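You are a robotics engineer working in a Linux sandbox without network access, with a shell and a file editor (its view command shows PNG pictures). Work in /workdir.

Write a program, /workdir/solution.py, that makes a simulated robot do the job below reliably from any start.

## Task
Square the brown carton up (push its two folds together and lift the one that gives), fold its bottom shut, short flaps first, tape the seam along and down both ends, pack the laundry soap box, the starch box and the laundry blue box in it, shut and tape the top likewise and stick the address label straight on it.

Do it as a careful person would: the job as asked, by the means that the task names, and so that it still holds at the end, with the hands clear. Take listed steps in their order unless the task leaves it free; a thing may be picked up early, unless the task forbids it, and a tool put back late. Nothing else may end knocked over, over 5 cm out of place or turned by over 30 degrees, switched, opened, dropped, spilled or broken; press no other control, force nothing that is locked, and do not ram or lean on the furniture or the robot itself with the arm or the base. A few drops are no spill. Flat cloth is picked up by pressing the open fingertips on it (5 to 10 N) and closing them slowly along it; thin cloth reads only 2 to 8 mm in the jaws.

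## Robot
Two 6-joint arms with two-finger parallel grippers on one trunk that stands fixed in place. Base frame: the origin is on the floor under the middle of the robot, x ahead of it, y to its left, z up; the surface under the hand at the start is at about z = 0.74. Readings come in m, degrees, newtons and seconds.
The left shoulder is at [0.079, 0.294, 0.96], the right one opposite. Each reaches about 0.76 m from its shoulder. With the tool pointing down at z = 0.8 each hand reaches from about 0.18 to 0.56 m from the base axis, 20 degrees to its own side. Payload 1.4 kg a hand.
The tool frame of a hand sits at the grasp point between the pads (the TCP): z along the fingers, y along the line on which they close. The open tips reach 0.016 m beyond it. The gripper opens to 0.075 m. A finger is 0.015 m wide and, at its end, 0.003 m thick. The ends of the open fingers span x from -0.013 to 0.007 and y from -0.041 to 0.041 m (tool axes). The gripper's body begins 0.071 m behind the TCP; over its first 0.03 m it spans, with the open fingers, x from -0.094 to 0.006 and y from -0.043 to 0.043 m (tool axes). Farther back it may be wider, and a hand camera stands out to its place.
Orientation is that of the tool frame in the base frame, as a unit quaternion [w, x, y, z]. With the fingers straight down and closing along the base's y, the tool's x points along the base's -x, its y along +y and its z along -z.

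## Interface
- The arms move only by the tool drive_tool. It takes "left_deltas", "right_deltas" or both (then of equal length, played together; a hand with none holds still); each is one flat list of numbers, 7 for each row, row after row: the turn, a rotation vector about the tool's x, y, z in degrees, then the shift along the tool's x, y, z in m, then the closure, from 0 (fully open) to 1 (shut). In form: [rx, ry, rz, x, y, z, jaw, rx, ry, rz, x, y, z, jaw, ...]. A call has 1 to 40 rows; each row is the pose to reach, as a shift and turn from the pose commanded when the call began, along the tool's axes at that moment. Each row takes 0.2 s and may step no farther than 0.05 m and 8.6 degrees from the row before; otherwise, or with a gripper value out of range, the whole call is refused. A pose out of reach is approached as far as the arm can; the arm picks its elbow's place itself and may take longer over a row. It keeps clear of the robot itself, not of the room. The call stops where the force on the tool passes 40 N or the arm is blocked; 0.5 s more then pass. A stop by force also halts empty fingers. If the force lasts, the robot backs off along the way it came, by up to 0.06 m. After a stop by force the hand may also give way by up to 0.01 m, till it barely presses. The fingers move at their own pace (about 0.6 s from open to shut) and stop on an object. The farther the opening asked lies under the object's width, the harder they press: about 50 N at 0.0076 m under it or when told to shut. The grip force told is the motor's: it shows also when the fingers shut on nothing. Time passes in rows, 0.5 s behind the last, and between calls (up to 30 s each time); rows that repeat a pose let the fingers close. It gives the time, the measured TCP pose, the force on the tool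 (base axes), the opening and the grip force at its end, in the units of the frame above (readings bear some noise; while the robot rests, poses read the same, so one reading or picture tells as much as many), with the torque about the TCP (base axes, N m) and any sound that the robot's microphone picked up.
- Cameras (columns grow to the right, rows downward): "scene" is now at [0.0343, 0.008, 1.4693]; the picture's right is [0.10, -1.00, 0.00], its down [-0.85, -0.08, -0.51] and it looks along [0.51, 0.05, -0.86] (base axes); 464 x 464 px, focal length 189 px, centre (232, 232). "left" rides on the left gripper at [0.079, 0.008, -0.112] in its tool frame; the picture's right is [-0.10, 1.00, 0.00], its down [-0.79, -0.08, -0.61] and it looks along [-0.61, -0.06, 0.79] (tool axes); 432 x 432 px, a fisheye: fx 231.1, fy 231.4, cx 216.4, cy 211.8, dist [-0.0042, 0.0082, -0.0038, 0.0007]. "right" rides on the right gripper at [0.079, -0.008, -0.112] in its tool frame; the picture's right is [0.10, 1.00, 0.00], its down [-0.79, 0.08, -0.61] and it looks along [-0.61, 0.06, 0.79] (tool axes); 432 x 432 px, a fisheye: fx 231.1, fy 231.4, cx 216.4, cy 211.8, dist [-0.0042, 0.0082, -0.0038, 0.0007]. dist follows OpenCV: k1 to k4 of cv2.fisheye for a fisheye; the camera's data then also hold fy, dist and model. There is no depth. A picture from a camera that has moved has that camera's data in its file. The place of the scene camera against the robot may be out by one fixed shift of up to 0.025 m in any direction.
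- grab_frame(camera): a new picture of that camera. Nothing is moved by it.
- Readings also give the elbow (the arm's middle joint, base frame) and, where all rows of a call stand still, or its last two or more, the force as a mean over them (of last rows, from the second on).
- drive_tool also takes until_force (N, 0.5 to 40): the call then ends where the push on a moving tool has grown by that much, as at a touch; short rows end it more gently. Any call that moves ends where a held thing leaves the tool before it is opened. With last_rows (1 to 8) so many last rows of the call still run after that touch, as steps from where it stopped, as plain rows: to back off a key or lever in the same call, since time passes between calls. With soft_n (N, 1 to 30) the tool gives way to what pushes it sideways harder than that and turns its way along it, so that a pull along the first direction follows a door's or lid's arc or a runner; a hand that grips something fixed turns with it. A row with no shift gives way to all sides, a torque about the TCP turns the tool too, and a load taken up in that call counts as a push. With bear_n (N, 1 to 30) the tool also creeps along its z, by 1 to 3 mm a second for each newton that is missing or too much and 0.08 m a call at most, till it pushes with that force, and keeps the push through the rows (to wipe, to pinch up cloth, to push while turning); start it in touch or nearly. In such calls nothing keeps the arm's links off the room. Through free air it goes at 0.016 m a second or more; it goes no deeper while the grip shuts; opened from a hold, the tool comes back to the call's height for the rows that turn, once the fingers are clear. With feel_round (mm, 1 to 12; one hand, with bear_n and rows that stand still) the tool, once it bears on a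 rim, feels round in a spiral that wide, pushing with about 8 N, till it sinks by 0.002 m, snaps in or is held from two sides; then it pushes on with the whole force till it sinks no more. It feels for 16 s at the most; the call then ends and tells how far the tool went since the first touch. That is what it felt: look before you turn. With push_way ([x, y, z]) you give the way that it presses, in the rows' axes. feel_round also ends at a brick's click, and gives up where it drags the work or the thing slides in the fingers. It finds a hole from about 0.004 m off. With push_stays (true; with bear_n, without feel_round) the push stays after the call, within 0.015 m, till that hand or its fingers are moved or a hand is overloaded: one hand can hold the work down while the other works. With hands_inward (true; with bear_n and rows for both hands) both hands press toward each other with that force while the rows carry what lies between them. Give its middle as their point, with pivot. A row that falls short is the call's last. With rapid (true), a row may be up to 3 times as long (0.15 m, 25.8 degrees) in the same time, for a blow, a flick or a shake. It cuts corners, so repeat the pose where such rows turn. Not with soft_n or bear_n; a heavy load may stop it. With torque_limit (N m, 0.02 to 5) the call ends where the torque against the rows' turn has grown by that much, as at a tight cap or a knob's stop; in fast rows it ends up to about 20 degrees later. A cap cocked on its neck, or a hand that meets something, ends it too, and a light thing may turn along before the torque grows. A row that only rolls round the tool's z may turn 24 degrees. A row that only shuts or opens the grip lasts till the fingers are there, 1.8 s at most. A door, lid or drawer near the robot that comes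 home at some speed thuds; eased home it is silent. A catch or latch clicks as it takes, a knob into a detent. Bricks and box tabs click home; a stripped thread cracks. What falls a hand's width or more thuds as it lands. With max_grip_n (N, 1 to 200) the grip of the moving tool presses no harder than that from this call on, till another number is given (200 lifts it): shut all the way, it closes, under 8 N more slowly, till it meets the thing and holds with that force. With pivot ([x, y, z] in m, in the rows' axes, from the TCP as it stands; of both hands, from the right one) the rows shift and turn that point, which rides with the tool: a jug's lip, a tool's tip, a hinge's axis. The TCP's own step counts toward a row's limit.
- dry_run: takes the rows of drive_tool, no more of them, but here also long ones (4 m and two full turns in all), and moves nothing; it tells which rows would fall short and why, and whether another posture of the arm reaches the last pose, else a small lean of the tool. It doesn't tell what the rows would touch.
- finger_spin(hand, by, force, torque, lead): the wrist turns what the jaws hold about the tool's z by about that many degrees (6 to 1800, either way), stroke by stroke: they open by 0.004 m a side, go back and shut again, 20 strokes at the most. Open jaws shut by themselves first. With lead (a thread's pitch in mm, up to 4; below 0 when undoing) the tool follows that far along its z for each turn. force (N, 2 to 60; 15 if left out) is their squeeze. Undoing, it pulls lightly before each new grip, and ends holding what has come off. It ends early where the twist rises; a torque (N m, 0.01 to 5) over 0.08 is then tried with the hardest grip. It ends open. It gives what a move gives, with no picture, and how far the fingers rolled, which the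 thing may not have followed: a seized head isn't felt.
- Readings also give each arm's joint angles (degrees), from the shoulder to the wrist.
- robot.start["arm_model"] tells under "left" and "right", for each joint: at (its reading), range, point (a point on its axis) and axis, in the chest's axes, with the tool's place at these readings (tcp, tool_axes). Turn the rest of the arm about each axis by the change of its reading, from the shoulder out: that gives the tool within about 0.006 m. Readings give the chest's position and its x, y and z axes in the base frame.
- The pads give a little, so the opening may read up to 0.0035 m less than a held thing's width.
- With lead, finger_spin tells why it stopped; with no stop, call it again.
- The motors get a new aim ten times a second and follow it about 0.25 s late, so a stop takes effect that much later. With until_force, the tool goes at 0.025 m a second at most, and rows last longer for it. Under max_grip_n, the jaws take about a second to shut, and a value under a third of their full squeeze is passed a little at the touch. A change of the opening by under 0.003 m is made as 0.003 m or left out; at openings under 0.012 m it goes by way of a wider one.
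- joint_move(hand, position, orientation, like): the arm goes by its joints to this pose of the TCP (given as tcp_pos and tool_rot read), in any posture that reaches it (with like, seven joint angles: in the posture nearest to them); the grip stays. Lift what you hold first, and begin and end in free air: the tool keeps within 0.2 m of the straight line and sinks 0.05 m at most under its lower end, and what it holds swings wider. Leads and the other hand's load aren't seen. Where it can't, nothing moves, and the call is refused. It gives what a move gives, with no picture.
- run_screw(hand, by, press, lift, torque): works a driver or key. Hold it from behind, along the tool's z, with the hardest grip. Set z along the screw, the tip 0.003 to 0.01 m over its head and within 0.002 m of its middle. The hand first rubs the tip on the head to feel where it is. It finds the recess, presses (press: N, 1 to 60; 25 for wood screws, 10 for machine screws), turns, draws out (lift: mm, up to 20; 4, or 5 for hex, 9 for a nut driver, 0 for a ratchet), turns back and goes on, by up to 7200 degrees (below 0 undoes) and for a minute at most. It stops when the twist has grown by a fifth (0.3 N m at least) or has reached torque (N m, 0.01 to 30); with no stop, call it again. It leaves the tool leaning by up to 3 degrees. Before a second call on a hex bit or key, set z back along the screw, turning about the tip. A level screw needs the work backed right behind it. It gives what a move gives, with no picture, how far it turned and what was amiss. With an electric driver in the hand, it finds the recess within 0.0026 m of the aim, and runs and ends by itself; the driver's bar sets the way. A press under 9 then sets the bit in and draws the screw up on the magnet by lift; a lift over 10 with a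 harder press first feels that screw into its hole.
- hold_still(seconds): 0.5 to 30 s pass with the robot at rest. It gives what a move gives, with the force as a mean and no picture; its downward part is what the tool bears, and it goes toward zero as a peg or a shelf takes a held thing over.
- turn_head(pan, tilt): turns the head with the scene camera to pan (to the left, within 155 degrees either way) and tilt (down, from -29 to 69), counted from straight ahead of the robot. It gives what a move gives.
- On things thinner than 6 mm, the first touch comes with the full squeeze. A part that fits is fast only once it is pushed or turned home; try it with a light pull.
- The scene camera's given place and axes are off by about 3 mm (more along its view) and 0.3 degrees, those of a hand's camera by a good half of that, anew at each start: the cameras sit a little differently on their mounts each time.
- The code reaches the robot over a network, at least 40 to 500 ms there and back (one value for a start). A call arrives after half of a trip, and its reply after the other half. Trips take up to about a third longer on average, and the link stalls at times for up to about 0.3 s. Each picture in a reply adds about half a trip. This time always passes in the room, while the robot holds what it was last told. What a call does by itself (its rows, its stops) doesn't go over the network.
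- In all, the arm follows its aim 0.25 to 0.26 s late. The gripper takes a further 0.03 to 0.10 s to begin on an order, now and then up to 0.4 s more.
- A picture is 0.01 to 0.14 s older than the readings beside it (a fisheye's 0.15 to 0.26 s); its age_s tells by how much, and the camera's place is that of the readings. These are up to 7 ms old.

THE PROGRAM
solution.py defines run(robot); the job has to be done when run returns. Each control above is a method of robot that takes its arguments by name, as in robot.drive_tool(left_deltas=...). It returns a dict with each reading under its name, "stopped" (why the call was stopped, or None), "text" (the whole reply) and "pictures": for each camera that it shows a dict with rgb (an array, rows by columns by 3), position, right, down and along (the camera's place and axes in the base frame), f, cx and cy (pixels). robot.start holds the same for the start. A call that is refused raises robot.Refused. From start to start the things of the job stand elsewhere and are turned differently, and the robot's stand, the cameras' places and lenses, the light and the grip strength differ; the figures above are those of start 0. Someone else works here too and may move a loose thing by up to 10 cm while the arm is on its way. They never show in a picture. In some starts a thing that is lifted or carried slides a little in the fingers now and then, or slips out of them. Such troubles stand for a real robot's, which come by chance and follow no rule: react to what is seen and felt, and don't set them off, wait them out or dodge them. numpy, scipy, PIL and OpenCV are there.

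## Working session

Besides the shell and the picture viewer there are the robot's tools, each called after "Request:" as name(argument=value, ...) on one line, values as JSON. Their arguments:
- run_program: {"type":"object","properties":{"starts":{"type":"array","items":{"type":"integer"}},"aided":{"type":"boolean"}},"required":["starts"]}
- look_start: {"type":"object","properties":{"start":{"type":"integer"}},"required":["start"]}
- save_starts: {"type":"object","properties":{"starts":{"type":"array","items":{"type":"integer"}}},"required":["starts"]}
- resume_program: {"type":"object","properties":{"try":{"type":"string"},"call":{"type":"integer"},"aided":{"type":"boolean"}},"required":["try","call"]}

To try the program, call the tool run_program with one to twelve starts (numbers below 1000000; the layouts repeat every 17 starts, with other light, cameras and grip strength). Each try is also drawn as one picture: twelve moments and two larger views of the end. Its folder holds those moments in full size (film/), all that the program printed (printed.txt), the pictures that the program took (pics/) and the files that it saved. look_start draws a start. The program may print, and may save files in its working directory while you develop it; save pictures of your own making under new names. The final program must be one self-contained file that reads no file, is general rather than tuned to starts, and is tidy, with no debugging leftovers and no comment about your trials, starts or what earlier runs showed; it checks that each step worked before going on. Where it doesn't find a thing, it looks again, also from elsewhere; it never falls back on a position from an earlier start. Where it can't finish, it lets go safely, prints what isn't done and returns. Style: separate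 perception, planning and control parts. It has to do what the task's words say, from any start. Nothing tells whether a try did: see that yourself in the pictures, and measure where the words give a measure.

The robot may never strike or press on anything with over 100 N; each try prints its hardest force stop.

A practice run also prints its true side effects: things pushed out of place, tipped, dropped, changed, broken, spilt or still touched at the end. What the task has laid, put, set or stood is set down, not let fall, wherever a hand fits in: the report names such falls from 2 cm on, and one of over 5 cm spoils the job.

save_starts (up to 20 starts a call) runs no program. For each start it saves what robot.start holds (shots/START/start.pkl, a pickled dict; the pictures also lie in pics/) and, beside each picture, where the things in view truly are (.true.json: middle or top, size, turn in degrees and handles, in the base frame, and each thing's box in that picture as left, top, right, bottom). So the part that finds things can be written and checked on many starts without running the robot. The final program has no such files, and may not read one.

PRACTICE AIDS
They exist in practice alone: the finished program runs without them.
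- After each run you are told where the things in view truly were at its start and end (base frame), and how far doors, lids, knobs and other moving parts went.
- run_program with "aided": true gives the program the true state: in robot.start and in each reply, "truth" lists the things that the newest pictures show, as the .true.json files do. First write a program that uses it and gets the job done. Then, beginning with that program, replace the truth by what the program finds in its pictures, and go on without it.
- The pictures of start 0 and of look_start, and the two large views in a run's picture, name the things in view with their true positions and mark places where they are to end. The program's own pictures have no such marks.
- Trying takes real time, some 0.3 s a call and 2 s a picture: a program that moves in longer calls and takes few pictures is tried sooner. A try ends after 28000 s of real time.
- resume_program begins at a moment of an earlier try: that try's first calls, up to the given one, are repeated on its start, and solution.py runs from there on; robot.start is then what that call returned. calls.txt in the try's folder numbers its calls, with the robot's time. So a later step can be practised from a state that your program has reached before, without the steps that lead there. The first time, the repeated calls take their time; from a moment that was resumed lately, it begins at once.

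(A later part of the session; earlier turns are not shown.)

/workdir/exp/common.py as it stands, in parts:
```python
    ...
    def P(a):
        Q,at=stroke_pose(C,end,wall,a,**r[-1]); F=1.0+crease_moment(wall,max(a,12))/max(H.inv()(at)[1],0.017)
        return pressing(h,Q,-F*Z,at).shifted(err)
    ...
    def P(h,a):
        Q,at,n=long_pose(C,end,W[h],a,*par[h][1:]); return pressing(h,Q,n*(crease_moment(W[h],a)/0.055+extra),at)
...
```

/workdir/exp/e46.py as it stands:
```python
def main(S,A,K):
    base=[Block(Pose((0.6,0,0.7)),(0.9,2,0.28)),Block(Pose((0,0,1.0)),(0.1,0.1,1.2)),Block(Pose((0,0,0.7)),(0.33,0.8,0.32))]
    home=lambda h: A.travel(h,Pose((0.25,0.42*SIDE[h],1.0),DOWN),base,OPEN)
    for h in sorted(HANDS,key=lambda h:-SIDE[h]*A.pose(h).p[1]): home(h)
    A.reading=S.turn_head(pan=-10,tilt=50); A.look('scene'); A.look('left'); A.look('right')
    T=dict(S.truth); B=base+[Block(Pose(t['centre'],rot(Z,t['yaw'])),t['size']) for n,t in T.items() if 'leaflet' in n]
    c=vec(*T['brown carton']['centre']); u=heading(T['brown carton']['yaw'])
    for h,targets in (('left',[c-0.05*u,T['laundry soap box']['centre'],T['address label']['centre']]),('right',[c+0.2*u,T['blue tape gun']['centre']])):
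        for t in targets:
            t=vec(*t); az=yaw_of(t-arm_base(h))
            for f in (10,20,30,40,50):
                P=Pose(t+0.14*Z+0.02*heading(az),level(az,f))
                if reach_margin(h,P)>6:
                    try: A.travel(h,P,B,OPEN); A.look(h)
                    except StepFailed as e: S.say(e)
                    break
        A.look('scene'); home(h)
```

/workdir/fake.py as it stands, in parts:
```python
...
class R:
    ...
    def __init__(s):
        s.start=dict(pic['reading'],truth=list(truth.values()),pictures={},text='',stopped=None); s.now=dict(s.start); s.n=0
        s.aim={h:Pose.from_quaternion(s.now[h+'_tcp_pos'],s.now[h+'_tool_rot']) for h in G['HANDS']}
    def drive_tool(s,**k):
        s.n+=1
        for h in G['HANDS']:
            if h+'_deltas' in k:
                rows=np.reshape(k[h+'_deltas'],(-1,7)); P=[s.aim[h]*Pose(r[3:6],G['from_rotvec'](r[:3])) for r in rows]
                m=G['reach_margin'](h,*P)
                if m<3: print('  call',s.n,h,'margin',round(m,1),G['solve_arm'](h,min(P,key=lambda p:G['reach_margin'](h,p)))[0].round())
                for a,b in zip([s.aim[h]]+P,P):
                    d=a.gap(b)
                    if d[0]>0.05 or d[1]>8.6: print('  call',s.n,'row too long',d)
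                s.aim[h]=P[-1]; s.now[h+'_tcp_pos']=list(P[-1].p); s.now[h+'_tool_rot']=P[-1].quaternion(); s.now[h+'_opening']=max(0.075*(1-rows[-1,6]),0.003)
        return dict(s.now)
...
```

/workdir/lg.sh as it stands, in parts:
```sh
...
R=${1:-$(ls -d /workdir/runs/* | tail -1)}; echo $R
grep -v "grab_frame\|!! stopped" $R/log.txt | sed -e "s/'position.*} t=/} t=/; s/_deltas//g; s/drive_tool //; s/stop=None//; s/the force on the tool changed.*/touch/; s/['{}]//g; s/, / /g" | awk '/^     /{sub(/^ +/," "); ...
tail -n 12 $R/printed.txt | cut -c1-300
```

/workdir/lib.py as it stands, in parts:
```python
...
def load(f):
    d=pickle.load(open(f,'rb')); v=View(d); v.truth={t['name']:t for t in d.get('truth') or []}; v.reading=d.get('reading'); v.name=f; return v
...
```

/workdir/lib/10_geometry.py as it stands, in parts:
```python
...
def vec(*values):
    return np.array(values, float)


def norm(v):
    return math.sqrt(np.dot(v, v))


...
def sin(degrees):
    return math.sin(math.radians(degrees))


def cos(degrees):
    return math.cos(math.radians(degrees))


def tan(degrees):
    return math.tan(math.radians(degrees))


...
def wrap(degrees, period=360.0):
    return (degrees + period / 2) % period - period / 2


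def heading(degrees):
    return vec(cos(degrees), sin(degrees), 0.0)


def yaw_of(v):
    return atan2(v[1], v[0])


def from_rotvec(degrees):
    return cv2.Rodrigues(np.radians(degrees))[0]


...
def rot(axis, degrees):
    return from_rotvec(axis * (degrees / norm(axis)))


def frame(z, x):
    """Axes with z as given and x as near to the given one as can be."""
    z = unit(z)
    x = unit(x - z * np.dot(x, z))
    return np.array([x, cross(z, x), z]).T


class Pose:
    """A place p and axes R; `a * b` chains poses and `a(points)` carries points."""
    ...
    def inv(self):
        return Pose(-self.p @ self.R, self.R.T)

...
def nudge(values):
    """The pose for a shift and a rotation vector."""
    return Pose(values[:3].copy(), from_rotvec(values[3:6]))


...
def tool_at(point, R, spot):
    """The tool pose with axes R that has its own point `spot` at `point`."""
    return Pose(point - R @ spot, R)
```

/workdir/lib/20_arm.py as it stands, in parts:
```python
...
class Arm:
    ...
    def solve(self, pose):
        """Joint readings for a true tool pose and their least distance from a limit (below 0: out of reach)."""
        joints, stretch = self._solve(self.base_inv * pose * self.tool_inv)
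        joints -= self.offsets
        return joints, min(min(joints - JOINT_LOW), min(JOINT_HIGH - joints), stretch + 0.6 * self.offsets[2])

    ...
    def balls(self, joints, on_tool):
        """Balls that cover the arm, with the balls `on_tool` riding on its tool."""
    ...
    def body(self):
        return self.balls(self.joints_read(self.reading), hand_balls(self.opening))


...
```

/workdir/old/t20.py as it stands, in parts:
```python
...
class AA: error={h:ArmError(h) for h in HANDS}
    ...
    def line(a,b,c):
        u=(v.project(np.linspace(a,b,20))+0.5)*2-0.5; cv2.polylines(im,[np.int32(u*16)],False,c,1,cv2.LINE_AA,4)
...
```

View /workdir/v/a.png

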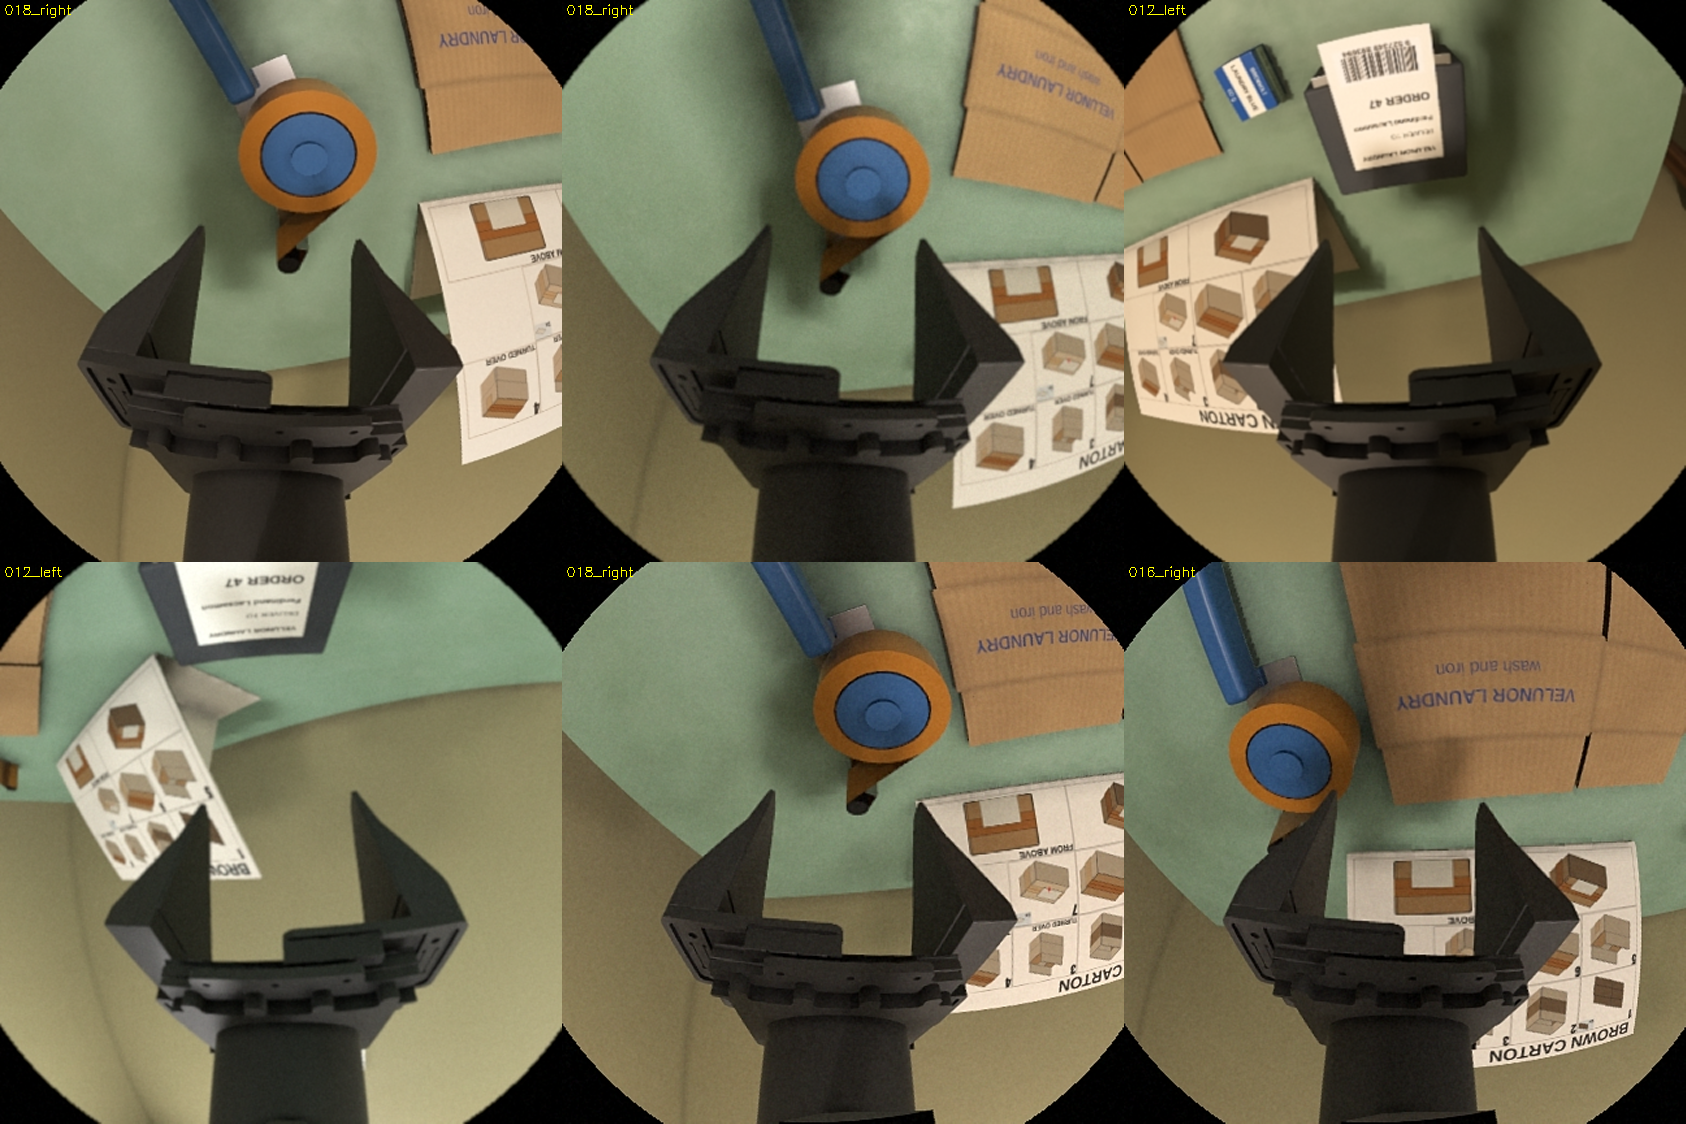

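```bash
cd /workdir; cat > /tmp/t.py <<'E'
import glob,cv2,numpy as np
out=[]
def chroma(im):
    L=np.log(cv2.GaussianBlur(im.astype(np.float32),(0,0),0.8)+6); return L[...,2]-L[...,1],L[...,0]-L[...,1],L.max(-1)
for pat in ('runs/060*/k/*scene.png','runs/060*/k/*[tf]t.png','runs/0[345]*/k/*.png'):
    H=np.zeros((500,560)); C=np.zeros((500,560,3)); T=[]
    for f in glob.glob(pat):
        im=cv2.imread(f); a,b,l=chroma(im)
        m=(a<-0.04)&(a>-0.45)&(b<-0.02)&(b>-0.55)&(l>4)
        if m.sum()<3000: continue
        a0,b0,l0=np.median(a[m]),np.median(b[m]),np.median(l[m]); T.append((a0,b0,l0))
        g=cv2.morphologyEx(l,cv2.MORPH_GRADIENT,np.ones((3,3)))
        k=(g<0.25)&(l>3.3)
        i=np.clip(((b-b0)[k]+1.4)*200,0,499).astype(int); j=np.clip(((a-a0)[k]+1.1)*200,0,559).astype(int)
        np.add.at(H,(i,j),1); np.add.at(C,(i,j),im[k])
    T=np.array(T); print(pat,len(T),T.mean(0).round(2),T.min(0).round(2),T.max(0).round(2))
    I=(C/np.maximum(H,1)[...,None]*np.clip(np.log1p(H)/4,0,1.2)[...,None]).clip(0,255).astype(np.uint8)
    for v in np.arange(-1,1.7,0.25):
        x=int((v+1.1)*200); cv2.line(I,(x,0),(x,499),(70,70,70)); cv2.putText(I,f'{v:g}',(x+2,12),0,0.35,(255,255,255))
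    for v in np.arange(-1.25,1.1,0.25):
        y=int((v+1.4)*200); cv2.line(I,(0,y),(559,y),(70,70,70)); cv2.putText(I,f'{v:g}',(0,y-2),0,0.35,(255,255,255))
    out.append(I)
cv2.imwrite('v/a.png',np.hstack(out))
E
python3 /tmp/t.py
```

```text
runs/060*/k/*scene.png 30 [-0.12 -0.22  5.  ] [-0.17 -0.24  4.86] [-0.1  -0.18  5.19]
runs/060*/k/*[tf]t.png 38 [-0.12 -0.21  5.02] [-0.17 -0.29  4.88] [-0.05 -0.17  5.19]
runs/0[345]*/k/*.png 170 [-0.09 -0.22  5.1 ] [-0.11 -0.24  4.83] [-0.08 -0.19  5.21]
```

View /workdir/v/a.png

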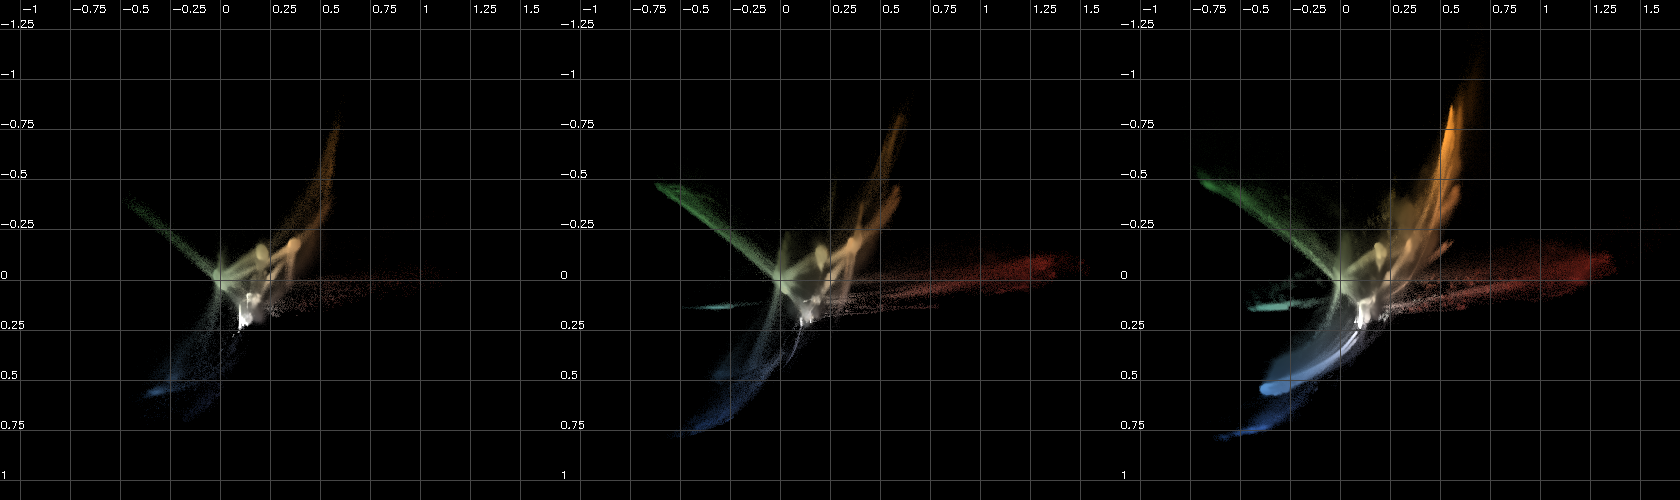

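```bash
cd /workdir; cat > lib/30_things.py <<'E'


# ============================================================================
# Shapes of the things
# ============================================================================

TABLE_Z = 0.74
BROWN, ORANGE, RED, GREEN, BLUE, WHITE, DARK, TABLETOP = range(8)
CORNERS = np.array(list(product((-1.0, 1.0), repeat=3)))


class Block:
    """An oblong with its middle and axes at `pose`."""

    def __init__(self, pose, size, colour=DARK):
        self.pose, self.size, self.colour = pose, np.asarray(size, float), colour

    def corners(self):
        return self.pose(CORNERS * self.size / 2)


def disc(middle, radius, height, colour, count):
    side = 2 * radius * tan(90 / count)
    return [Block(Pose(middle, rot(Z, 180 * i / count)), (2 * radius, side, height), colour) for i in range(count)]


class Solids:
    """Many blocks, for quick distances and rays."""

    def __init__(self, blocks):
        self.blocks = blocks
        self.p = np.array([block.pose.p for block in blocks])
        self.R = np.array([block.pose.R for block in blocks])
        self.half = np.array([block.size / 2 for block in blocks])

    def gap(self, balls):
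        """Least distance between the blocks and the balls."""
        q = np.abs((balls[:, :3] - self.p[:, None]) @ self.R) - self.half[:, None]
        distance = np.sqrt((np.maximum(q, 0) ** 2).sum(axis=2)) + np.minimum(q.max(axis=2), 0)
        return float((distance - balls[:, 3]).min())

    def cast(self, origin, rays):
        """For each ray, the first block that it meets (or -1), how far off, and the normal of that face."""
        first, depth, normal = np.full(len(rays), -1), np.full(len(rays), 9.0), np.zeros((len(rays), 3))
        for index, (p, R, half) in enumerate(zip(self.p, self.R, self.half)):
            near = np.flatnonzero((rays @ (p - origin)) ** 2 > (p - origin) @ (p - origin) - half @ half)
            start, slope = (origin - p) @ R, 1 / (rays[near] @ R + 1e-12)
            enter, leave = -start * slope - half * np.abs(slope), -start * slope + half * np.abs(slope)
            distance = enter.max(axis=1)
            hit = (distance > 0) & (distance < leave.min(axis=1)) & (distance < depth[near] - 1e-5)
            first[near[hit]], depth[near[hit]], normal[near[hit]] = index, distance[hit], R.T[enter[hit].argmax(axis=1)]
        return first, depth, normal


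class Thing:
    """A thing on the table or in a hand. `values` is its shift and turn from where it was last put."""

    def __init__(self, name, parts, height, symmetry=180):
        self.name, self.own_parts, self.height, self.symmetry = name, parts, height, symmetry
        self.values = np.zeros(6)
        self.found = False
        self.put(Pose((0, 0, TABLE_Z + height)))

    def set(self, values):
        self.values = values

    def put(self, pose, holder=None):
        self.holder = holder
        self.anchor = Pose(pose.p)
        self.attitude = (holder.pose if holder else self.anchor).inv() * pose
        self.set(np.r_[np.zeros(6), self.values[6:]])

    @property
    def local(self):
        return nudge(self.values) * self.attitude

    @property
    def pose(self):
        return (self.holder.pose if self.holder else self.anchor) * self.local

    def parts(self):
        return self.own_parts

    def blocks(self, pose=None):
        pose = pose or self.pose
        return [Block(pose * part.pose, part.size, part.colour) for part in self.parts()]


def packet(name, size, colour):
    return Thing(name, [Block(Pose(), size, colour)], size[2] / 2)


HANDLE = Block(Pose((-0.09, -0.025, 0), rot(Z, 3)), (0.125, 0.026, 0.034), BLUE)
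ROLL = vec(0.033, 0.009, 0.001)
ROLLER = vec(0.141, -0.050, 0.0)
LABEL = Block(Pose((0, -0.026, 0.0378)), (0.076, 0.114, 0.0005), WHITE)


def tape_gun():
    nose = Block(Pose(ROLLER), (0.02, 0.02, 0.054))
    return Thing("tape gun", [HANDLE, nose, *disc(ROLL, 0.053, 0.048, ORANGE, 8), *disc(ROLL, 0.038, 0.05, BLUE, 6)], 0.029, 360)


def label_feeder():
    return Thing("label feeder", [Block(Pose(), (0.11, 0.11, 0.075)), LABEL], 0.0375, 360)


def leaflet():
    return Thing("leaflet", [Block(Pose((0, side * 0.048, 0), rot(X, side * 20)), (0.42, 0.001, 0.282), WHITE) for side in (-1, 1)], 0.1325)


LENGTH, WIDTH, HEIGHT = 0.200, 0.140, 0.096   # between the creases
CARD, FLAP = 0.004, 0.072
BOTTOM, TOP = -1, 1
LEFT, BACK, RIGHT, FRONT = range(4)
SHORT_WALLS, LONG_WALLS = (LEFT, RIGHT), (BACK, FRONT)
FLAPS = list(product((BOTTOM, TOP), range(4)))
SQUARE = 6   # index of the angle by which the carton is opened; the flaps' angles follow it


class Carton(Thing):
    """Its x goes to the left wall, y to the back wall and z to the top. Squared, and with a flap shut, the angle is 90."""

    def __init__(self):
        super().__init__("carton", None, WIDTH / 2 + CARD)
        self.values = np.r_[np.zeros(6), 2.0, np.zeros(len(FLAPS))]
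        self.put(Pose(self.anchor.p, frame(X, Y)))

    @property
    def square(self):
        return self.values[SQUARE]

    @staticmethod
    def slot(end, wall):
        return SQUARE + 1 + FLAPS.index((end, wall))

    def angle(self, end, wall):
        return self.values[self.slot(end, wall)]

    def wall(self, wall):
        """A wall's middle in the carton's frame, with x along it, y to the inside and z to the top; and its length."""
        long_side, short_side = LENGTH * X, WIDTH * heading(180 - self.square)
        along = (short_side, -long_side, -short_side, long_side)[wall]
        middle = ((long_side, short_side, -long_side, -short_side)[wall] + short_side - WIDTH * Y) / 2
        R = frame(Z, along)
        return Pose(middle - CARD / 2 * R[:, 1], R), norm(along)

    def hinge(self, end, wall):
        """A flap's hinge in the carton's frame, with x along it, y to the inside and z the way that the open flap stands."""
        rise = HEIGHT / 2 - (CARD if wall in SHORT_WALLS else 0)
        return self.wall(wall)[0] * Pose(end * rise * Z, np.diag([end, 1.0, end]))

    def parts(self):
        walls = [self.wall(wall) for wall in range(4)]
        parts = [Block(pose, (length, CARD, HEIGHT - 2 * CARD * (wall in SHORT_WALLS)), BROWN) for wall, (pose, length) in enumerate(walls)]
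        for end, wall in FLAPS:
            middle = self.hinge(end, wall) * Pose(R=rot(X, -self.angle(end, wall))) * Pose(FLAP / 2 * Z)
            parts.append(Block(middle, (walls[wall][1] - 0.006, CARD, FLAP), BROWN))
        return parts
E
cat > lib/40_perception.py <<'E'


# ============================================================================
# Perception
# ============================================================================

def ramp(x, low, high):
    return np.clip((x - low) / (high - low), 0, 1)


def colour_shares(rgb):
    """How well each pixel fits each of the colours, judged against the table's green."""
    light = np.log(cv2.GaussianBlur(rgb, (0, 0), 0.7) + 6)
    red, blue, bright = light[..., 0] - light[..., 1], light[..., 2] - light[..., 1], light.max(axis=2)
    table = (red < -0.03) & (red > -0.3) & (blue < -0.1) & (blue > -0.4) & (bright > 4.3)
    usual = [np.median(x[table]) for x in (red, blue, bright)] if table.mean() > 0.02 else (-0.12, -0.21, 5.0)
    red, blue, bright = red - usual[0], blue - usual[1], bright - usual[2]
    grey = ramp(np.hypot(red - 0.14, blue - 0.14), 0.2, 0.11)
    return np.array([ramp(red - 0.3 * blue, 0.26, 0.35) * ramp(blue + 0.15 * red, 0.03, -0.04),
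                     ramp(blue, -0.35, -0.55) * ramp(red, 0.25, 0.4),
                     ramp(red, 0.3, 0.55) * ramp(blue + 0.15 * red, -0.04, 0.04),
                     ramp(red, -0.06, -0.2) * ramp(blue, -0.03, -0.13),
                     ramp(blue - 0.5 * red, 0.15, 0.35) * ramp(blue, 0.12, 0.25),
                     grey * ramp(bright, -0.25, 0.05),
                     ramp(bright, -0.45, -0.8) * ramp(np.hypot(red - 0.08, blue - 0.16), 0.32, 0.2),
                     ramp(np.abs(red), 0.11, 0.06) * ramp(blue, 0.13, 0.07)], np.float32)


class View:
    """A picture with its camera. `pose` is the camera's place as best known."""

    def __init__(self, picture):
        self.rgb = np.asarray(picture["rgb"], np.float32)
        axes = np.column_stack([picture["right"], picture["down"], picture["along"]])
        self.given = self.pose = Pose(picture["position"], Rotation.from_matrix(axes).as_matrix())
        self.focal = vec(picture["f"], picture.get("fy", picture["f"]))
        self.centre = vec(picture["cx"], picture["cy"]) - 0.5
        self.dist = np.asarray(picture["dist"], float) if picture.get("model") == "fisheye" else None
        self.shares = colour_shares(self.rgb)
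        self.size = vec(*self.rgb.shape[1::-1])

    def _bent(self, angle):
        return angle * (1 + sum(k * angle ** (2 * i + 2) for i, k in enumerate(self.dist)))

    def project(self, points):
        q = (points - self.pose.p) @ self.pose.R
        if self.dist is None:
            return q[..., :2] / np.maximum(q[..., 2:], 1e-3) * self.focal + self.centre
        radius = np.maximum(np.linalg.norm(q[..., :2], axis=-1, keepdims=True), 1e-9)
        return q[..., :2] / radius * self._bent(np.arctan2(radius, q[..., 2:])) * self.focal + self.centre

    def rays(self, pixels):
        q = (pixels - self.centre) / self.focal
        radius = np.maximum(np.linalg.norm(q, axis=-1, keepdims=True), 1e-9)
        angle = np.arctan(radius) if self.dist is None else 2 * radius - self._bent(radius)
        return np.concatenate([q / radius * np.sin(angle), np.cos(angle)], axis=-1) @ self.pose.R.T

    def on_level(self, pixels, z):
        rays = self.rays(pixels)
        return self.pose.p + rays * (z - self.pose.p[2]) / np.minimum(rays[..., 2:], -0.05)

    def shows(self, pixels):
        inside = np.all((pixels > 4) & (pixels < self.size - 5), axis=-1)
        return inside & (self.dist is None or np.linalg.norm(pixels - self.centre, axis=-1) < 0.53 * self.size[0])

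    def hidden(self, points, balls):
        """Which points lie behind the balls."""
        sight, to_ball = points - self.pose.p, balls[:, :3] - self.pose.p
        ahead = np.linalg.norm(to_ball, axis=1) > balls[:, 3] + 0.045
        along = np.clip(sight @ to_ball.T / (sight ** 2).sum(axis=1, keepdims=True), 0, 1)
        miss = along ** 2 * (sight ** 2).sum(axis=1, keepdims=True) - 2 * along * (sight @ to_ball.T) + (to_ball ** 2).sum(axis=1)
        return np.any((miss < (balls[:, 3] + 0.003) ** 2) & ahead, axis=1)


def sample(image, pixels):
    flat = pixels.reshape(len(pixels), -1, 2).astype(np.float32)
    values = cv2.remap(image, flat[..., 0], flat[..., 1], cv2.INTER_LINEAR, borderMode=cv2.BORDER_REPLICATE)
    return values.reshape(pixels.shape[:-1] + image.shape[2:])


EDGES = np.array([(a, b) for a in CORNERS for b in CORNERS if (b - a).sum() == 2 and (b >= a).all()])


class Outline:
    """Points on the edges of the things that a view should show, with the normals toward their outside."""

    def __init__(self, view, things, balls):
        owned = [(index, block) for index, thing in enumerate(things) for block in thing.blocks()]
        solids = Solids([block for _, block in owned])
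        ends = EDGES * solids.half[:, None, None]
        lengths = np.linalg.norm(ends[:, :, 1] - ends[:, :, 0], axis=-1)
        pitch = 5 * np.maximum(np.linalg.norm(solids.p - view.pose.p, axis=1), 0.2) / view.focal[0]
        counts = np.where(lengths > 0.007, np.ceil(lengths / pitch[:, None]), 0).astype(int).ravel()
        edge = np.repeat(np.arange(len(counts)), counts)
        place = (np.arange(len(edge)) - np.repeat(np.cumsum(counts) - counts, counts) + 0.5) / counts[edge]
        start, stop = ends.reshape(-1, 2, 3)[edge].transpose(1, 0, 2)
        block, local = edge // len(EDGES), start + place[:, None] * (stop - start)
        points = self.world(solids, block, local)
        pixels = view.project(points)
        tangent = view.project(self.world(solids, block, local + 0.001 * np.sign(stop - start))) - pixels
        depth = np.linalg.norm(points - view.pose.p, axis=1)
        stretch = np.linalg.norm(tangent, axis=1)
        normal = tangent[:, ::-1] * (1, -1) / (stretch[:, None] + 1e-9)
        keep = view.shows(pixels) & (stretch * depth > 0.0003 * view.focal[0])
        keep[keep] = ~view.hidden(points[keep], balls)
        edge, block, local, pixels, normal, depth = (x[keep] for x in (edge, block, local, pixels, normal, depth))

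        def beside(offset):
            first, distance, face = solids.cast(view.pose.p, view.rays(pixels + offset * normal))
            return np.r_[[b.colour for b in solids.blocks], -1][first], distance, face, first

        near = [beside(-0.03), beside(0.03)]
        flip = (near[1][1] < near[0][1] - 0.002) | ((near[1][3] == block) & (near[0][3] != block))
        normal[flip] *= -1
        inner, outer, far_inner, far_outer = beside(-0.03), beside(0.03), beside(-2.0), beside(2.0)
        border = inner[0] != outer[0]
        step = outer[1] > inner[1] + 0.006
        crease = np.abs((inner[2] * outer[2]).sum(axis=1)) < 0.8
        narrow = (far_outer[0] != outer[0]) | (far_inner[0] != inner[0])
        keep = (inner[3] == block) & (np.abs(inner[1] - depth) < 0.002) & (border | ((step | crease) & ~narrow))
        self.things, self.owner = things, np.array([index for index, _ in owned])[block[keep]]
        self.block, self.local, self.pixels, self.normal = block[keep], local[keep], pixels[keep], normal[keep]
        self.colour, self.border = inner[0][keep], border[keep]
        self.noise = np.hypot(0.5, 0.0008 * view.focal[0] / depth[keep])
        self.weight = np.bincount(edge[keep], minlength=1)[edge[keep]] ** -0.6 * np.where(self.border, 1.0, 0.5)

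    @staticmethod
    def world(solids, block, local):
        return solids.p[block] + np.einsum("nij,nj->ni", solids.R[block], local)

    def points(self, blocks):
        return self.world(Solids([block for group in blocks for block in group]), self.block, self.local)

    def candidates(self, view, reach, count=5):
        """Offsets along the normals at which the picture has fitting edges, and how well they fit."""
        offsets = np.arange(-reach - 3.0, reach + 3.1)
        line = self.pixels[:, None] + offsets[:, None] * self.normal[:, None]
        tangent = (self.normal[:, ::-1] * (1, -1))[:, None]
        rgb = sum(sample(view.rgb, line + side * tangent) for side in (-2, -1, 0, 1, 2)) / 5
        share = np.zeros(line.shape[:2])
        for colour in np.unique(self.colour):
            image = view.shares[colour] if colour != BROWN else np.maximum(view.shares[BROWN], 0.35 * view.shares[DARK])
            share[self.colour == colour] = sample(image, line[self.colour == colour])
        slope = np.linalg.norm(rgb[:, 2:] - rgb[:, :-2], axis=-1)
        before, at, after = slope[:, 1:-3], slope[:, 2:-2], slope[:, 3:-1]
        contrast = ramp(at / (30 + np.linalg.norm(rgb[:, 3:-3], axis=-1)), 0.02, 0.12)
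        inside, outside = np.maximum(share[:, :-6], share[:, 1:-5]), np.minimum(share[:, 6:], share[:, 5:-1])
        other = np.where(self.border[:, None], 1.03 - outside, 0.03 + np.maximum(share[:, 6:], share[:, 5:-1]))
        quality = ((at > before) & (at >= after)) * contrast * (0.02 + inside) * other
        where = offsets[3:-3] + 0.5 * (after - before) / np.maximum(2 * at - before - after, 1e-6) * (quality > 0)
        best = np.argsort(-quality * np.exp(-0.5 * (where / reach) ** 2), axis=1)[:, :count]
        return np.take_along_axis(where, best, 1), np.take_along_axis(quality, best, 1)


def match_edges(outline, where, quality, slopes, start, tries):
    """The likeliest unit-normal z for which the outline, shifted by slopes @ (z - start), lies on the candidates.

    Returns z, how surely each point is matched, and the score.
    """
    spread = np.linalg.norm(slopes, axis=1)
    z = np.vstack([start, np.random.default_rng(0).normal(size=(20 * (tries - 1), len(start)))])
    for blur in (0.5, 0.3, 0.18, 0.1, 0.05, 0.02, 0.0, 0.0, 0.0)[0 if tries > 1 else 4:]:
        width = np.hypot(outline.noise, blur * spread)
        miss = where - ((z - start) @ slopes.T)[..., None]
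        likely = quality * np.exp(-0.5 * (miss / (1.3 * width[:, None])) ** 2)
        total = likely.sum(axis=2) + 0.08
        score = np.log(total / 0.08) @ outline.weight - 0.5 * (z ** 2).sum(axis=1)
        best = np.union1d([0], np.argsort(-score)[:tries - 1])
        z, likely, total, score = z[best], likely[best], total[best], score[best]
        trust = likely * (outline.weight / width ** 2 / total)[..., None]
        pull = (trust * (where + (slopes @ start)[:, None])).sum(axis=2) @ slopes
        stiffness = (slopes.T * trust.sum(axis=2)[:, None]) @ slopes + np.eye(len(start))
        z = np.linalg.solve(stiffness, pull[..., None])[..., 0]
    best = np.argmax(score)
    return z[best], 1 - 0.08 / total[best], stiffness[best]


class Mount:
    """How the scene camera truly stands against its data."""

    SPREAD = vec(0.013, 0.013, 0.013, 0.4, 0.4, 0.4)

    def __init__(self):
        self.values = np.zeros(6)

    def set(self, values):
        self.values = values

    def true(self, given):
        return Pose(given.p + self.values[:3], from_rotvec(self.values[3:]) @ given.R)


class Belief:
    """One Kalman filter over the errors of the cameras and arms and the places of all things."""

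    def __init__(self, unknowns):
        self.unknowns = unknowns
        stops = np.cumsum([len(unknown.values) for unknown in unknowns])
        self.slots = [np.arange(stop - len(unknown.values), stop) for unknown, stop in zip(unknowns, stops)]
        self.cov = np.zeros((stops[-1], stops[-1]))

    def slots_of(self, unknown):
        return self.slots[self.unknowns.index(unknown)]

    def loosen(self, unknown, spread, first=0):
        slots = self.slots_of(unknown)[first:first + len(spread)]
        self.cov[slots, slots] += np.square(spread)

    def renew(self, unknown, spread, first=0):
        slots = self.slots_of(unknown)[first:first + len(spread)]
        self.cov[slots], self.cov[:, slots] = 0, 0
        self.loosen(unknown, spread, first)

    def spread(self, unknown):
        return np.sqrt(np.diag(self.cov)[self.slots_of(unknown)])

    def _values(self):
        return np.concatenate([unknown.values for unknown in self.unknowns])

    def _set(self, values):
        for unknown, slots in zip(self.unknowns, self.slots):
            unknown.set(values[slots])

    def _slopes(self, view, outline, carrier, camera):
        """Pixels by which each point of the outline moves along its normal for a unit of each unknown."""
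        blocks = [thing.blocks() for thing in outline.things]
        slopes = np.zeros((len(outline.pixels), len(self.cov)))
        for unknown, slots in zip(self.unknowns, self.slots):
            moved = [unknown in (thing, thing.holder) and np.any(outline.owner == index) for index, thing in enumerate(outline.things)]
            values = unknown.values
            for slot in slots[np.diag(self.cov)[slots] > 0] if unknown is carrier or any(moved) else ():
                unknown.set(values + 1e-3 * (step := math.sqrt(self.cov[slot, slot])) * (slots == slot))
                view.pose = camera()
                points = outline.points([thing.blocks() if go else old for thing, go, old in zip(outline.things, moved, blocks)])
                slopes[:, slot] = ((view.project(points) - outline.pixels) * outline.normal).sum(axis=1) / (1e-3 * step)
            unknown.set(values)
        view.pose = camera()
        return slopes

    def update(self, view, carrier, camera, things, balls):
        """Fits the things' edges to a view. Returns for each thing how much of its border is in view and the share found."""
        prior = self._values()
        power, axes = np.linalg.eigh(self.cov)
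        root = axes[:, power > 1e-13] * np.sqrt(power[power > 1e-13])
        z = np.zeros(root.shape[1])
        for attempt in range(5):
            view.pose = camera()
            outline = Outline(view, things, balls())
            if len(outline.pixels) < 8:
                self._set(prior)
                return {thing: (0, 0.0) for thing in things}
            slopes = self._slopes(view, outline, carrier, camera) @ root
            spread = np.percentile(np.linalg.norm(slopes, axis=1), 97)
            tries = 10 if attempt < 2 and spread > 1.5 else 1
            where, quality = outline.candidates(view, int(np.clip(3 * spread if tries > 1 else 0, 6, 70)))
            before, (z, matched, stiffness) = z, match_edges(outline, where, quality, slopes, z, tries)
            self._set(prior + root @ z)
            if np.abs(slopes @ (z - before)).max() < 1.5:
                break
        self.cov = root @ np.linalg.solve(stiffness, root.T)
        view.pose, view.outline, view.matched = camera(), outline, matched
        borders = [outline.border & (outline.owner == index) for index in range(len(things))]
        return {thing: (int(border.sum()), float(matched[border].sum() / max(border.sum(), 1))) for thing, border in zip(things, borders)}


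def find_table(view):
    """The table top as a block, or None."""
    green = cv2.morphologyEx(np.uint8(view.shares[TABLETOP] > 0.5), cv2.MORPH_OPEN, np.ones((5, 5)))
    labels, count = ndimage.label(green)
    sizes = np.bincount(labels.ravel())[1:]
    if count == 0 or sizes.max() < 3000:
        return None
    pixels = np.argwhere(np.isin(labels, 1 + np.flatnonzero(sizes > 0.2 * sizes.max())))[:, ::-1]
    middle, size, yaw = cv2.minAreaRect(np.float32(view.on_level(pixels, TABLE_Z)[:, :2]))
    return Block(Pose((*middle, TABLE_Z - 0.05), rot(Z, yaw)), (size[0] - 0.012, size[1] - 0.012, 0.1), TABLETOP)


def paint(view, blocks):
    """The colour that the blocks give each pixel of a view without a fisheye, or -1."""
    canvas = np.full(view.rgb.shape[:2], -1, np.int16)
    for block in blocks:
        cv2.fillConvexPoly(canvas, cv2.convexHull(np.int32(view.project(block.corners()) * 16)), block.colour, shift=4)
    return canvas


def search(view, thing, colour, table, covered):
    """The pose on the table at which the thing's colours fit the view best, outside of the pixels `covered`; or None."""
    pixels = np.moveaxis(np.mgrid[:view.rgb.shape[0], :view.rgb.shape[1]][::-1], 0, -1)
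    level = np.mean([block.pose.p[2] for block in thing.blocks()])
    on_table = np.all(np.abs(table.pose.inv()(view.on_level(pixels, level))[..., :2]) < table.size[:2] / 2 + 0.03, axis=-1)
    labels, count = ndimage.label(cv2.morphologyEx(np.uint8((view.shares[colour] > 0.5) & on_table & ~covered), cv2.MORPH_CLOSE, np.ones((5, 5))))
    sizes = np.bincount(labels.ravel())[1:]
    evidence = np.pad((view.shares - 0.3 * (1 + view.shares[TABLETOP])) * ~covered, ((0, 0), (20, 20), (20, 20))).astype(np.float32)
    best, best_score, start = None, 0.0, thing.pose
    key = start.inv()(np.mean([block.pose.p for block in thing.blocks() if block.colour == colour], axis=0))
    for blob in np.argsort(-sizes)[:3]:
        seed = view.on_level(pixels[labels == blob + 1].mean(axis=0), start(key)[2])
        for yaw in np.arange(-thing.symmetry / 2, thing.symmetry / 2, 10):
            pose = tool_at(seed, rot(Z, yaw) @ start.R, key)
            canvas = paint(view, thing.blocks(pose))
            left, top, width, height = cv2.boundingRect(np.uint8(canvas >= 0))
            patch = canvas[top:top + height, left:left + width]
            if width == 0:
                continue
            fit = sum(cv2.matchTemplate(evidence[c, top:top + height + 40, left:left + width + 40], np.float32(patch == c), cv2.TM_CCORR)
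                      for c in np.unique(patch[patch >= 0]))
            _, score, _, shift = cv2.minMaxLoc(fit)
            if score > max(best_score, 0.04 * np.sum(patch >= 0)):
                best, best_score = tool_at(view.on_level(view.project(seed) + shift - 20, seed[2]), pose.R, key), score
    return best
E
cat > lib/45_scene.py <<'E'


RESTING = vec(1, 1, 0, 0, 0, 600)   # how a thing on the table can stray, for each metre of doubt


class Scene:
    """All that is known of the room, kept up to date from pictures."""

    def __init__(self, start):
        self.arms = self.left, self.right = Arm("left"), Arm("right")
        self.mount = Mount()
        self.carton, self.gun, self.feeder, self.leaflet = Carton(), tape_gun(), label_feeder(), leaflet()
        self.boxes = [packet("laundry soap box", (0.085, 0.048, 0.030), GREEN), packet("starch box", (0.075, 0.046, 0.036), RED),
                      packet("laundry blue box", (0.060, 0.042, 0.034), BLUE)]
        self.marks = {self.leaflet: WHITE, self.gun: ORANGE, self.carton: BROWN, self.feeder: DARK,
                      **{box: box.parts()[0].colour for box in self.boxes}}
        self.table = None
        self.belief = Belief([self.mount, *self.arms, *self.marks])
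        for unknown in (self.mount, *self.arms):
            self.belief.renew(unknown, unknown.SPREAD)
        self.read(start)
        self.lens = {arm: arm.reading.inv() * View(start["pictures"][arm.name]).given for arm in self.arms}
        self.seen_from = {arm: arm.reading for arm in self.arms}

    def read(self, reply):
        for arm in self.arms:
            turn = Rotation.from_quat(np.roll(reply[arm.name + "_tool_rot"], -1)).as_matrix()
            arm.reading, arm.opening = Pose(reply[arm.name + "_tcp_pos"], turn), reply[arm.name + "_opening"]

    def things(self):
        return [thing for thing in self.marks if thing.found]

    def put(self, thing, pose, doubt):
        thing.put(pose)
        thing.found = True
        self.belief.renew(thing, RESTING * doubt + vec(0, 0, 0.0005, 0.1, 0.1, 0))

    def hold(self, thing, arm, spread):
        thing.put(thing.pose, arm)
        self.belief.renew(thing, spread)

    def expect(self, slot, angle, doubt):
        """Tells what an angle of the carton should now be."""
        self.carton.values[slot] = angle
        self.belief.renew(self.carton, [doubt], slot)

    def bodies(self):
        return np.vstack([arm.body() for arm in self.arms])

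    def absorb(self, view, arm=None):
        """Learns from a view of the scene camera or of an arm's camera."""
        if arm is None:
            return self.belief.update(view, self.mount, lambda: self.mount.true(view.given), self.things(), self.bodies)
        arm.reading = view.given * self.lens[arm].inv()
        shift, turn = arm.reading.gap(self.seen_from[arm])
        self.seen_from[arm] = arm.reading
        self.belief.loosen(arm, arm.DRIFT * min(1.5, 0.4 + shift / 0.15 + turn / 40))
        return self.belief.update(view, arm, lambda: arm.pose * self.lens[arm], self.things(), self.bodies)

    def discover(self, view, wanted):
        """Searches a view of the scene camera for the table and the wanted things; returns those that it doesn't show."""
        view.pose = self.mount.true(view.given)
        self.table = self.table or find_table(view)
        if self.table is None:
            return wanted
        pixels = np.moveaxis(np.mgrid[:view.rgb.shape[0]:4, :view.rgb.shape[1]:4][::-1], 0, -1) + 1.5
        behind = view.hidden(view.on_level(pixels, TABLE_Z).reshape(-1, 3), self.bodies()).reshape(pixels.shape[:2])
        behind = np.kron(behind, np.ones((4, 4), bool))[:view.rgb.shape[0], :view.rgb.shape[1]]
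        for thing in wanted:
            thing.found = False
        for thing in (thing for thing in self.marks if thing in wanted):
            taken = paint(view, [block for other in self.things() for block in other.blocks() if thing is not self.carton]) >= 0
            pose = search(view, thing, self.marks[thing], self.table, behind | ndimage.binary_dilation(taken, iterations=2))
            if pose:
                self.put(thing, pose, 0.012)
        seen = self.absorb(view)
        for thing in wanted:
            thing.found = thing.found and seen[thing][1] > 0.3
        return [thing for thing in wanted if not thing.found]
E
cat > dev.py <<'E'
import glob,pickle,time,sys,os,json
for f in sorted(glob.glob('/workdir/lib/[0-8]*.py')): exec(compile(open(f).read(),f,'exec'))
np.set_printoptions(precision=3,suppress=True,linewidth=200)
def overlay(view,s=2):
    im=cv2.resize(np.uint8(view.rgb),None,fx=s,fy=s,interpolation=cv2.INTER_CUBIC); o=getattr(view,'outline',None)
    if o is not None:
        px=view.project(o.points([t.blocks() for t in o.things]))
        for p,m,b in zip(px,view.matched,o.border):
            cv2.circle(im,tuple(int(v*16) for v in (p+0.5)*s-0.5),16,((0,255,255) if b else (255,255,0)) if m>0.5 else (255,0,0) if b else (255,0,255),-1,cv2.LINE_AA,4)
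    return im
def save(name,rgb): cv2.imwrite('/workdir/v/'+name+'.png',np.ascontiguousarray(rgb[...,::-1]))
def grid(ims,cols):
    H=max(i.shape[0] for i in ims);W=max(i.shape[1] for i in ims)
    ims=[np.pad(i,((0,H-i.shape[0]),(0,W-i.shape[1]),(0,0))) for i in ims]
    while len(ims)%cols: ims.append(ims[0]*0)
    return np.vstack([np.hstack(ims[i:i+cols]) for i in range(0,len(ims),cols)])
NAMES={'blue tape gun':'tape gun','brown carton':'carton'}
def errors(S,truth):
    out={}
    for t in truth:
        for th in S.things():
            if th.name==NAMES.get(t['name'],t['name']):
                p=th.pose*th.wall(FRONT)[0] if th is S.carton else th.pose
                out[th.name]=np.r_[(p.p-t['centre'])*1000,wrap(yaw_of(p.x)-t['yaw'],th.symmetry)]
    return out
E
cat > p1.py <<'E'
from dev import *
ims=[]
for s in map(int,sys.argv[1:]):
    fs=sorted(glob.glob(f'runs/060_start{s}/k/*.pkl')); P=[pickle.load(open(f,'rb')) for f in fs]
    S=Scene(pickle.load(open(f'shots/{s}/start.pkl','rb')) if 0 else dict(P[1]['reading'],pictures={'left':P[1],'right':P[2]}))
    truth={t['name']:t for p in P for t in p['truth']}.values()
    for f,p in zip(fs,P):
        t=time.time(); S.read(p['reading']); v=View(p); cam=f[:-4].split('_')[-1]
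        if p is P[0]: print(s,'missing',[t.name for t in S.discover(v,list(S.marks))],S.table.pose.p[:2],S.table.size[:2],round(yaw_of(S.table.pose.x)),round(time.time()-t,1)); print('   ',' '.join(f'{k.split()[-2:][0][:4]}{v.round().astype(int)}' for k,v in errors(S,truth).items()))
        else:
            r=S.absorb(v,{'left':S.left,'right':S.right}.get(cam))
            if len(sys.argv)<3: print(f[-13:-4],round(time.time()-t,1),' '.join(f'{k.name.split()[-2:][0][:4]} {n} {q:.2f}' for k,(n,q) in r.items() if n))
        if len(sys.argv)<3: ims.append(overlay(v,1.5))
    print('   ',' '.join(f'{k.split()[-2:][0][:4]}{v.round().astype(int)}' for k,v in errors(S,truth).items()))
if ims: save('a',grid([ims[i] for i in (0,3,4,5,7,8)],3))
E
python3 p1.py 0
```

```text
0 missing [] [ 0.633 -0.141] [1.405 0.733] 90 1.0
    cart[-2  7  0  0] soap[-3  7  0  0] star[-3  7  0  0] blue[-4  6  0  2] tape[ 2 11  0 -2] labe[-3  8  1  0] leaf[49  8  0 -1]
/005_left 0.1 leaf 42 0.38 tape 3 0.13 cart 55 0.92 labe 16 0.89 soap 34 0.57 star 11 0.90 blue 23 0.50
006_right 0.2 leaf 46 0.44 tape 113 0.60 cart 86 0.91 labe 23 0.90 star 22 0.57
/008_left 0.2 leaf 83 0.31 tape 42 0.73 cart 153 0.91 star 60 0.88
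/010_left 0.2 leaf 35 0.23 tape 74 0.64 cart 80 0.91 labe 111 0.68 soap 56 0.75 star 42 0.67 blue 40 0.86
/012_left 0.2 leaf 106 0.22 tape 5 0.23 cart 50 0.92 labe 159 0.70 soap 3 0.15 star 46 0.64
013_scene 0.1 leaf 58 0.51 tape 54 0.74 cart 59 0.92 labe 51 0.89 soap 18 0.81 star 16 0.90 blue 14 0.92
016_right 0.2 leaf 115 0.30 tape 158 0.71 cart 106 0.92 star 20 0.70
018_right 0.2 leaf 52 0.37 tape 176 0.62 cart 43 0.90
019_scene 0.1 leaf 58 0.51 tape 51 0.71 cart 59 0.92 labe 51 0.87 soap 18 0.84 star 16 0.90 blue 14 0.92
    cart[-3  4  0  0] soap[-4  5  0  0] star[-3  6  0  1] blue[-5  6  0  1] tape[ 2  7 -1 -1] labe[-4  7  1  1] leaf[47  9  0 -1]
```

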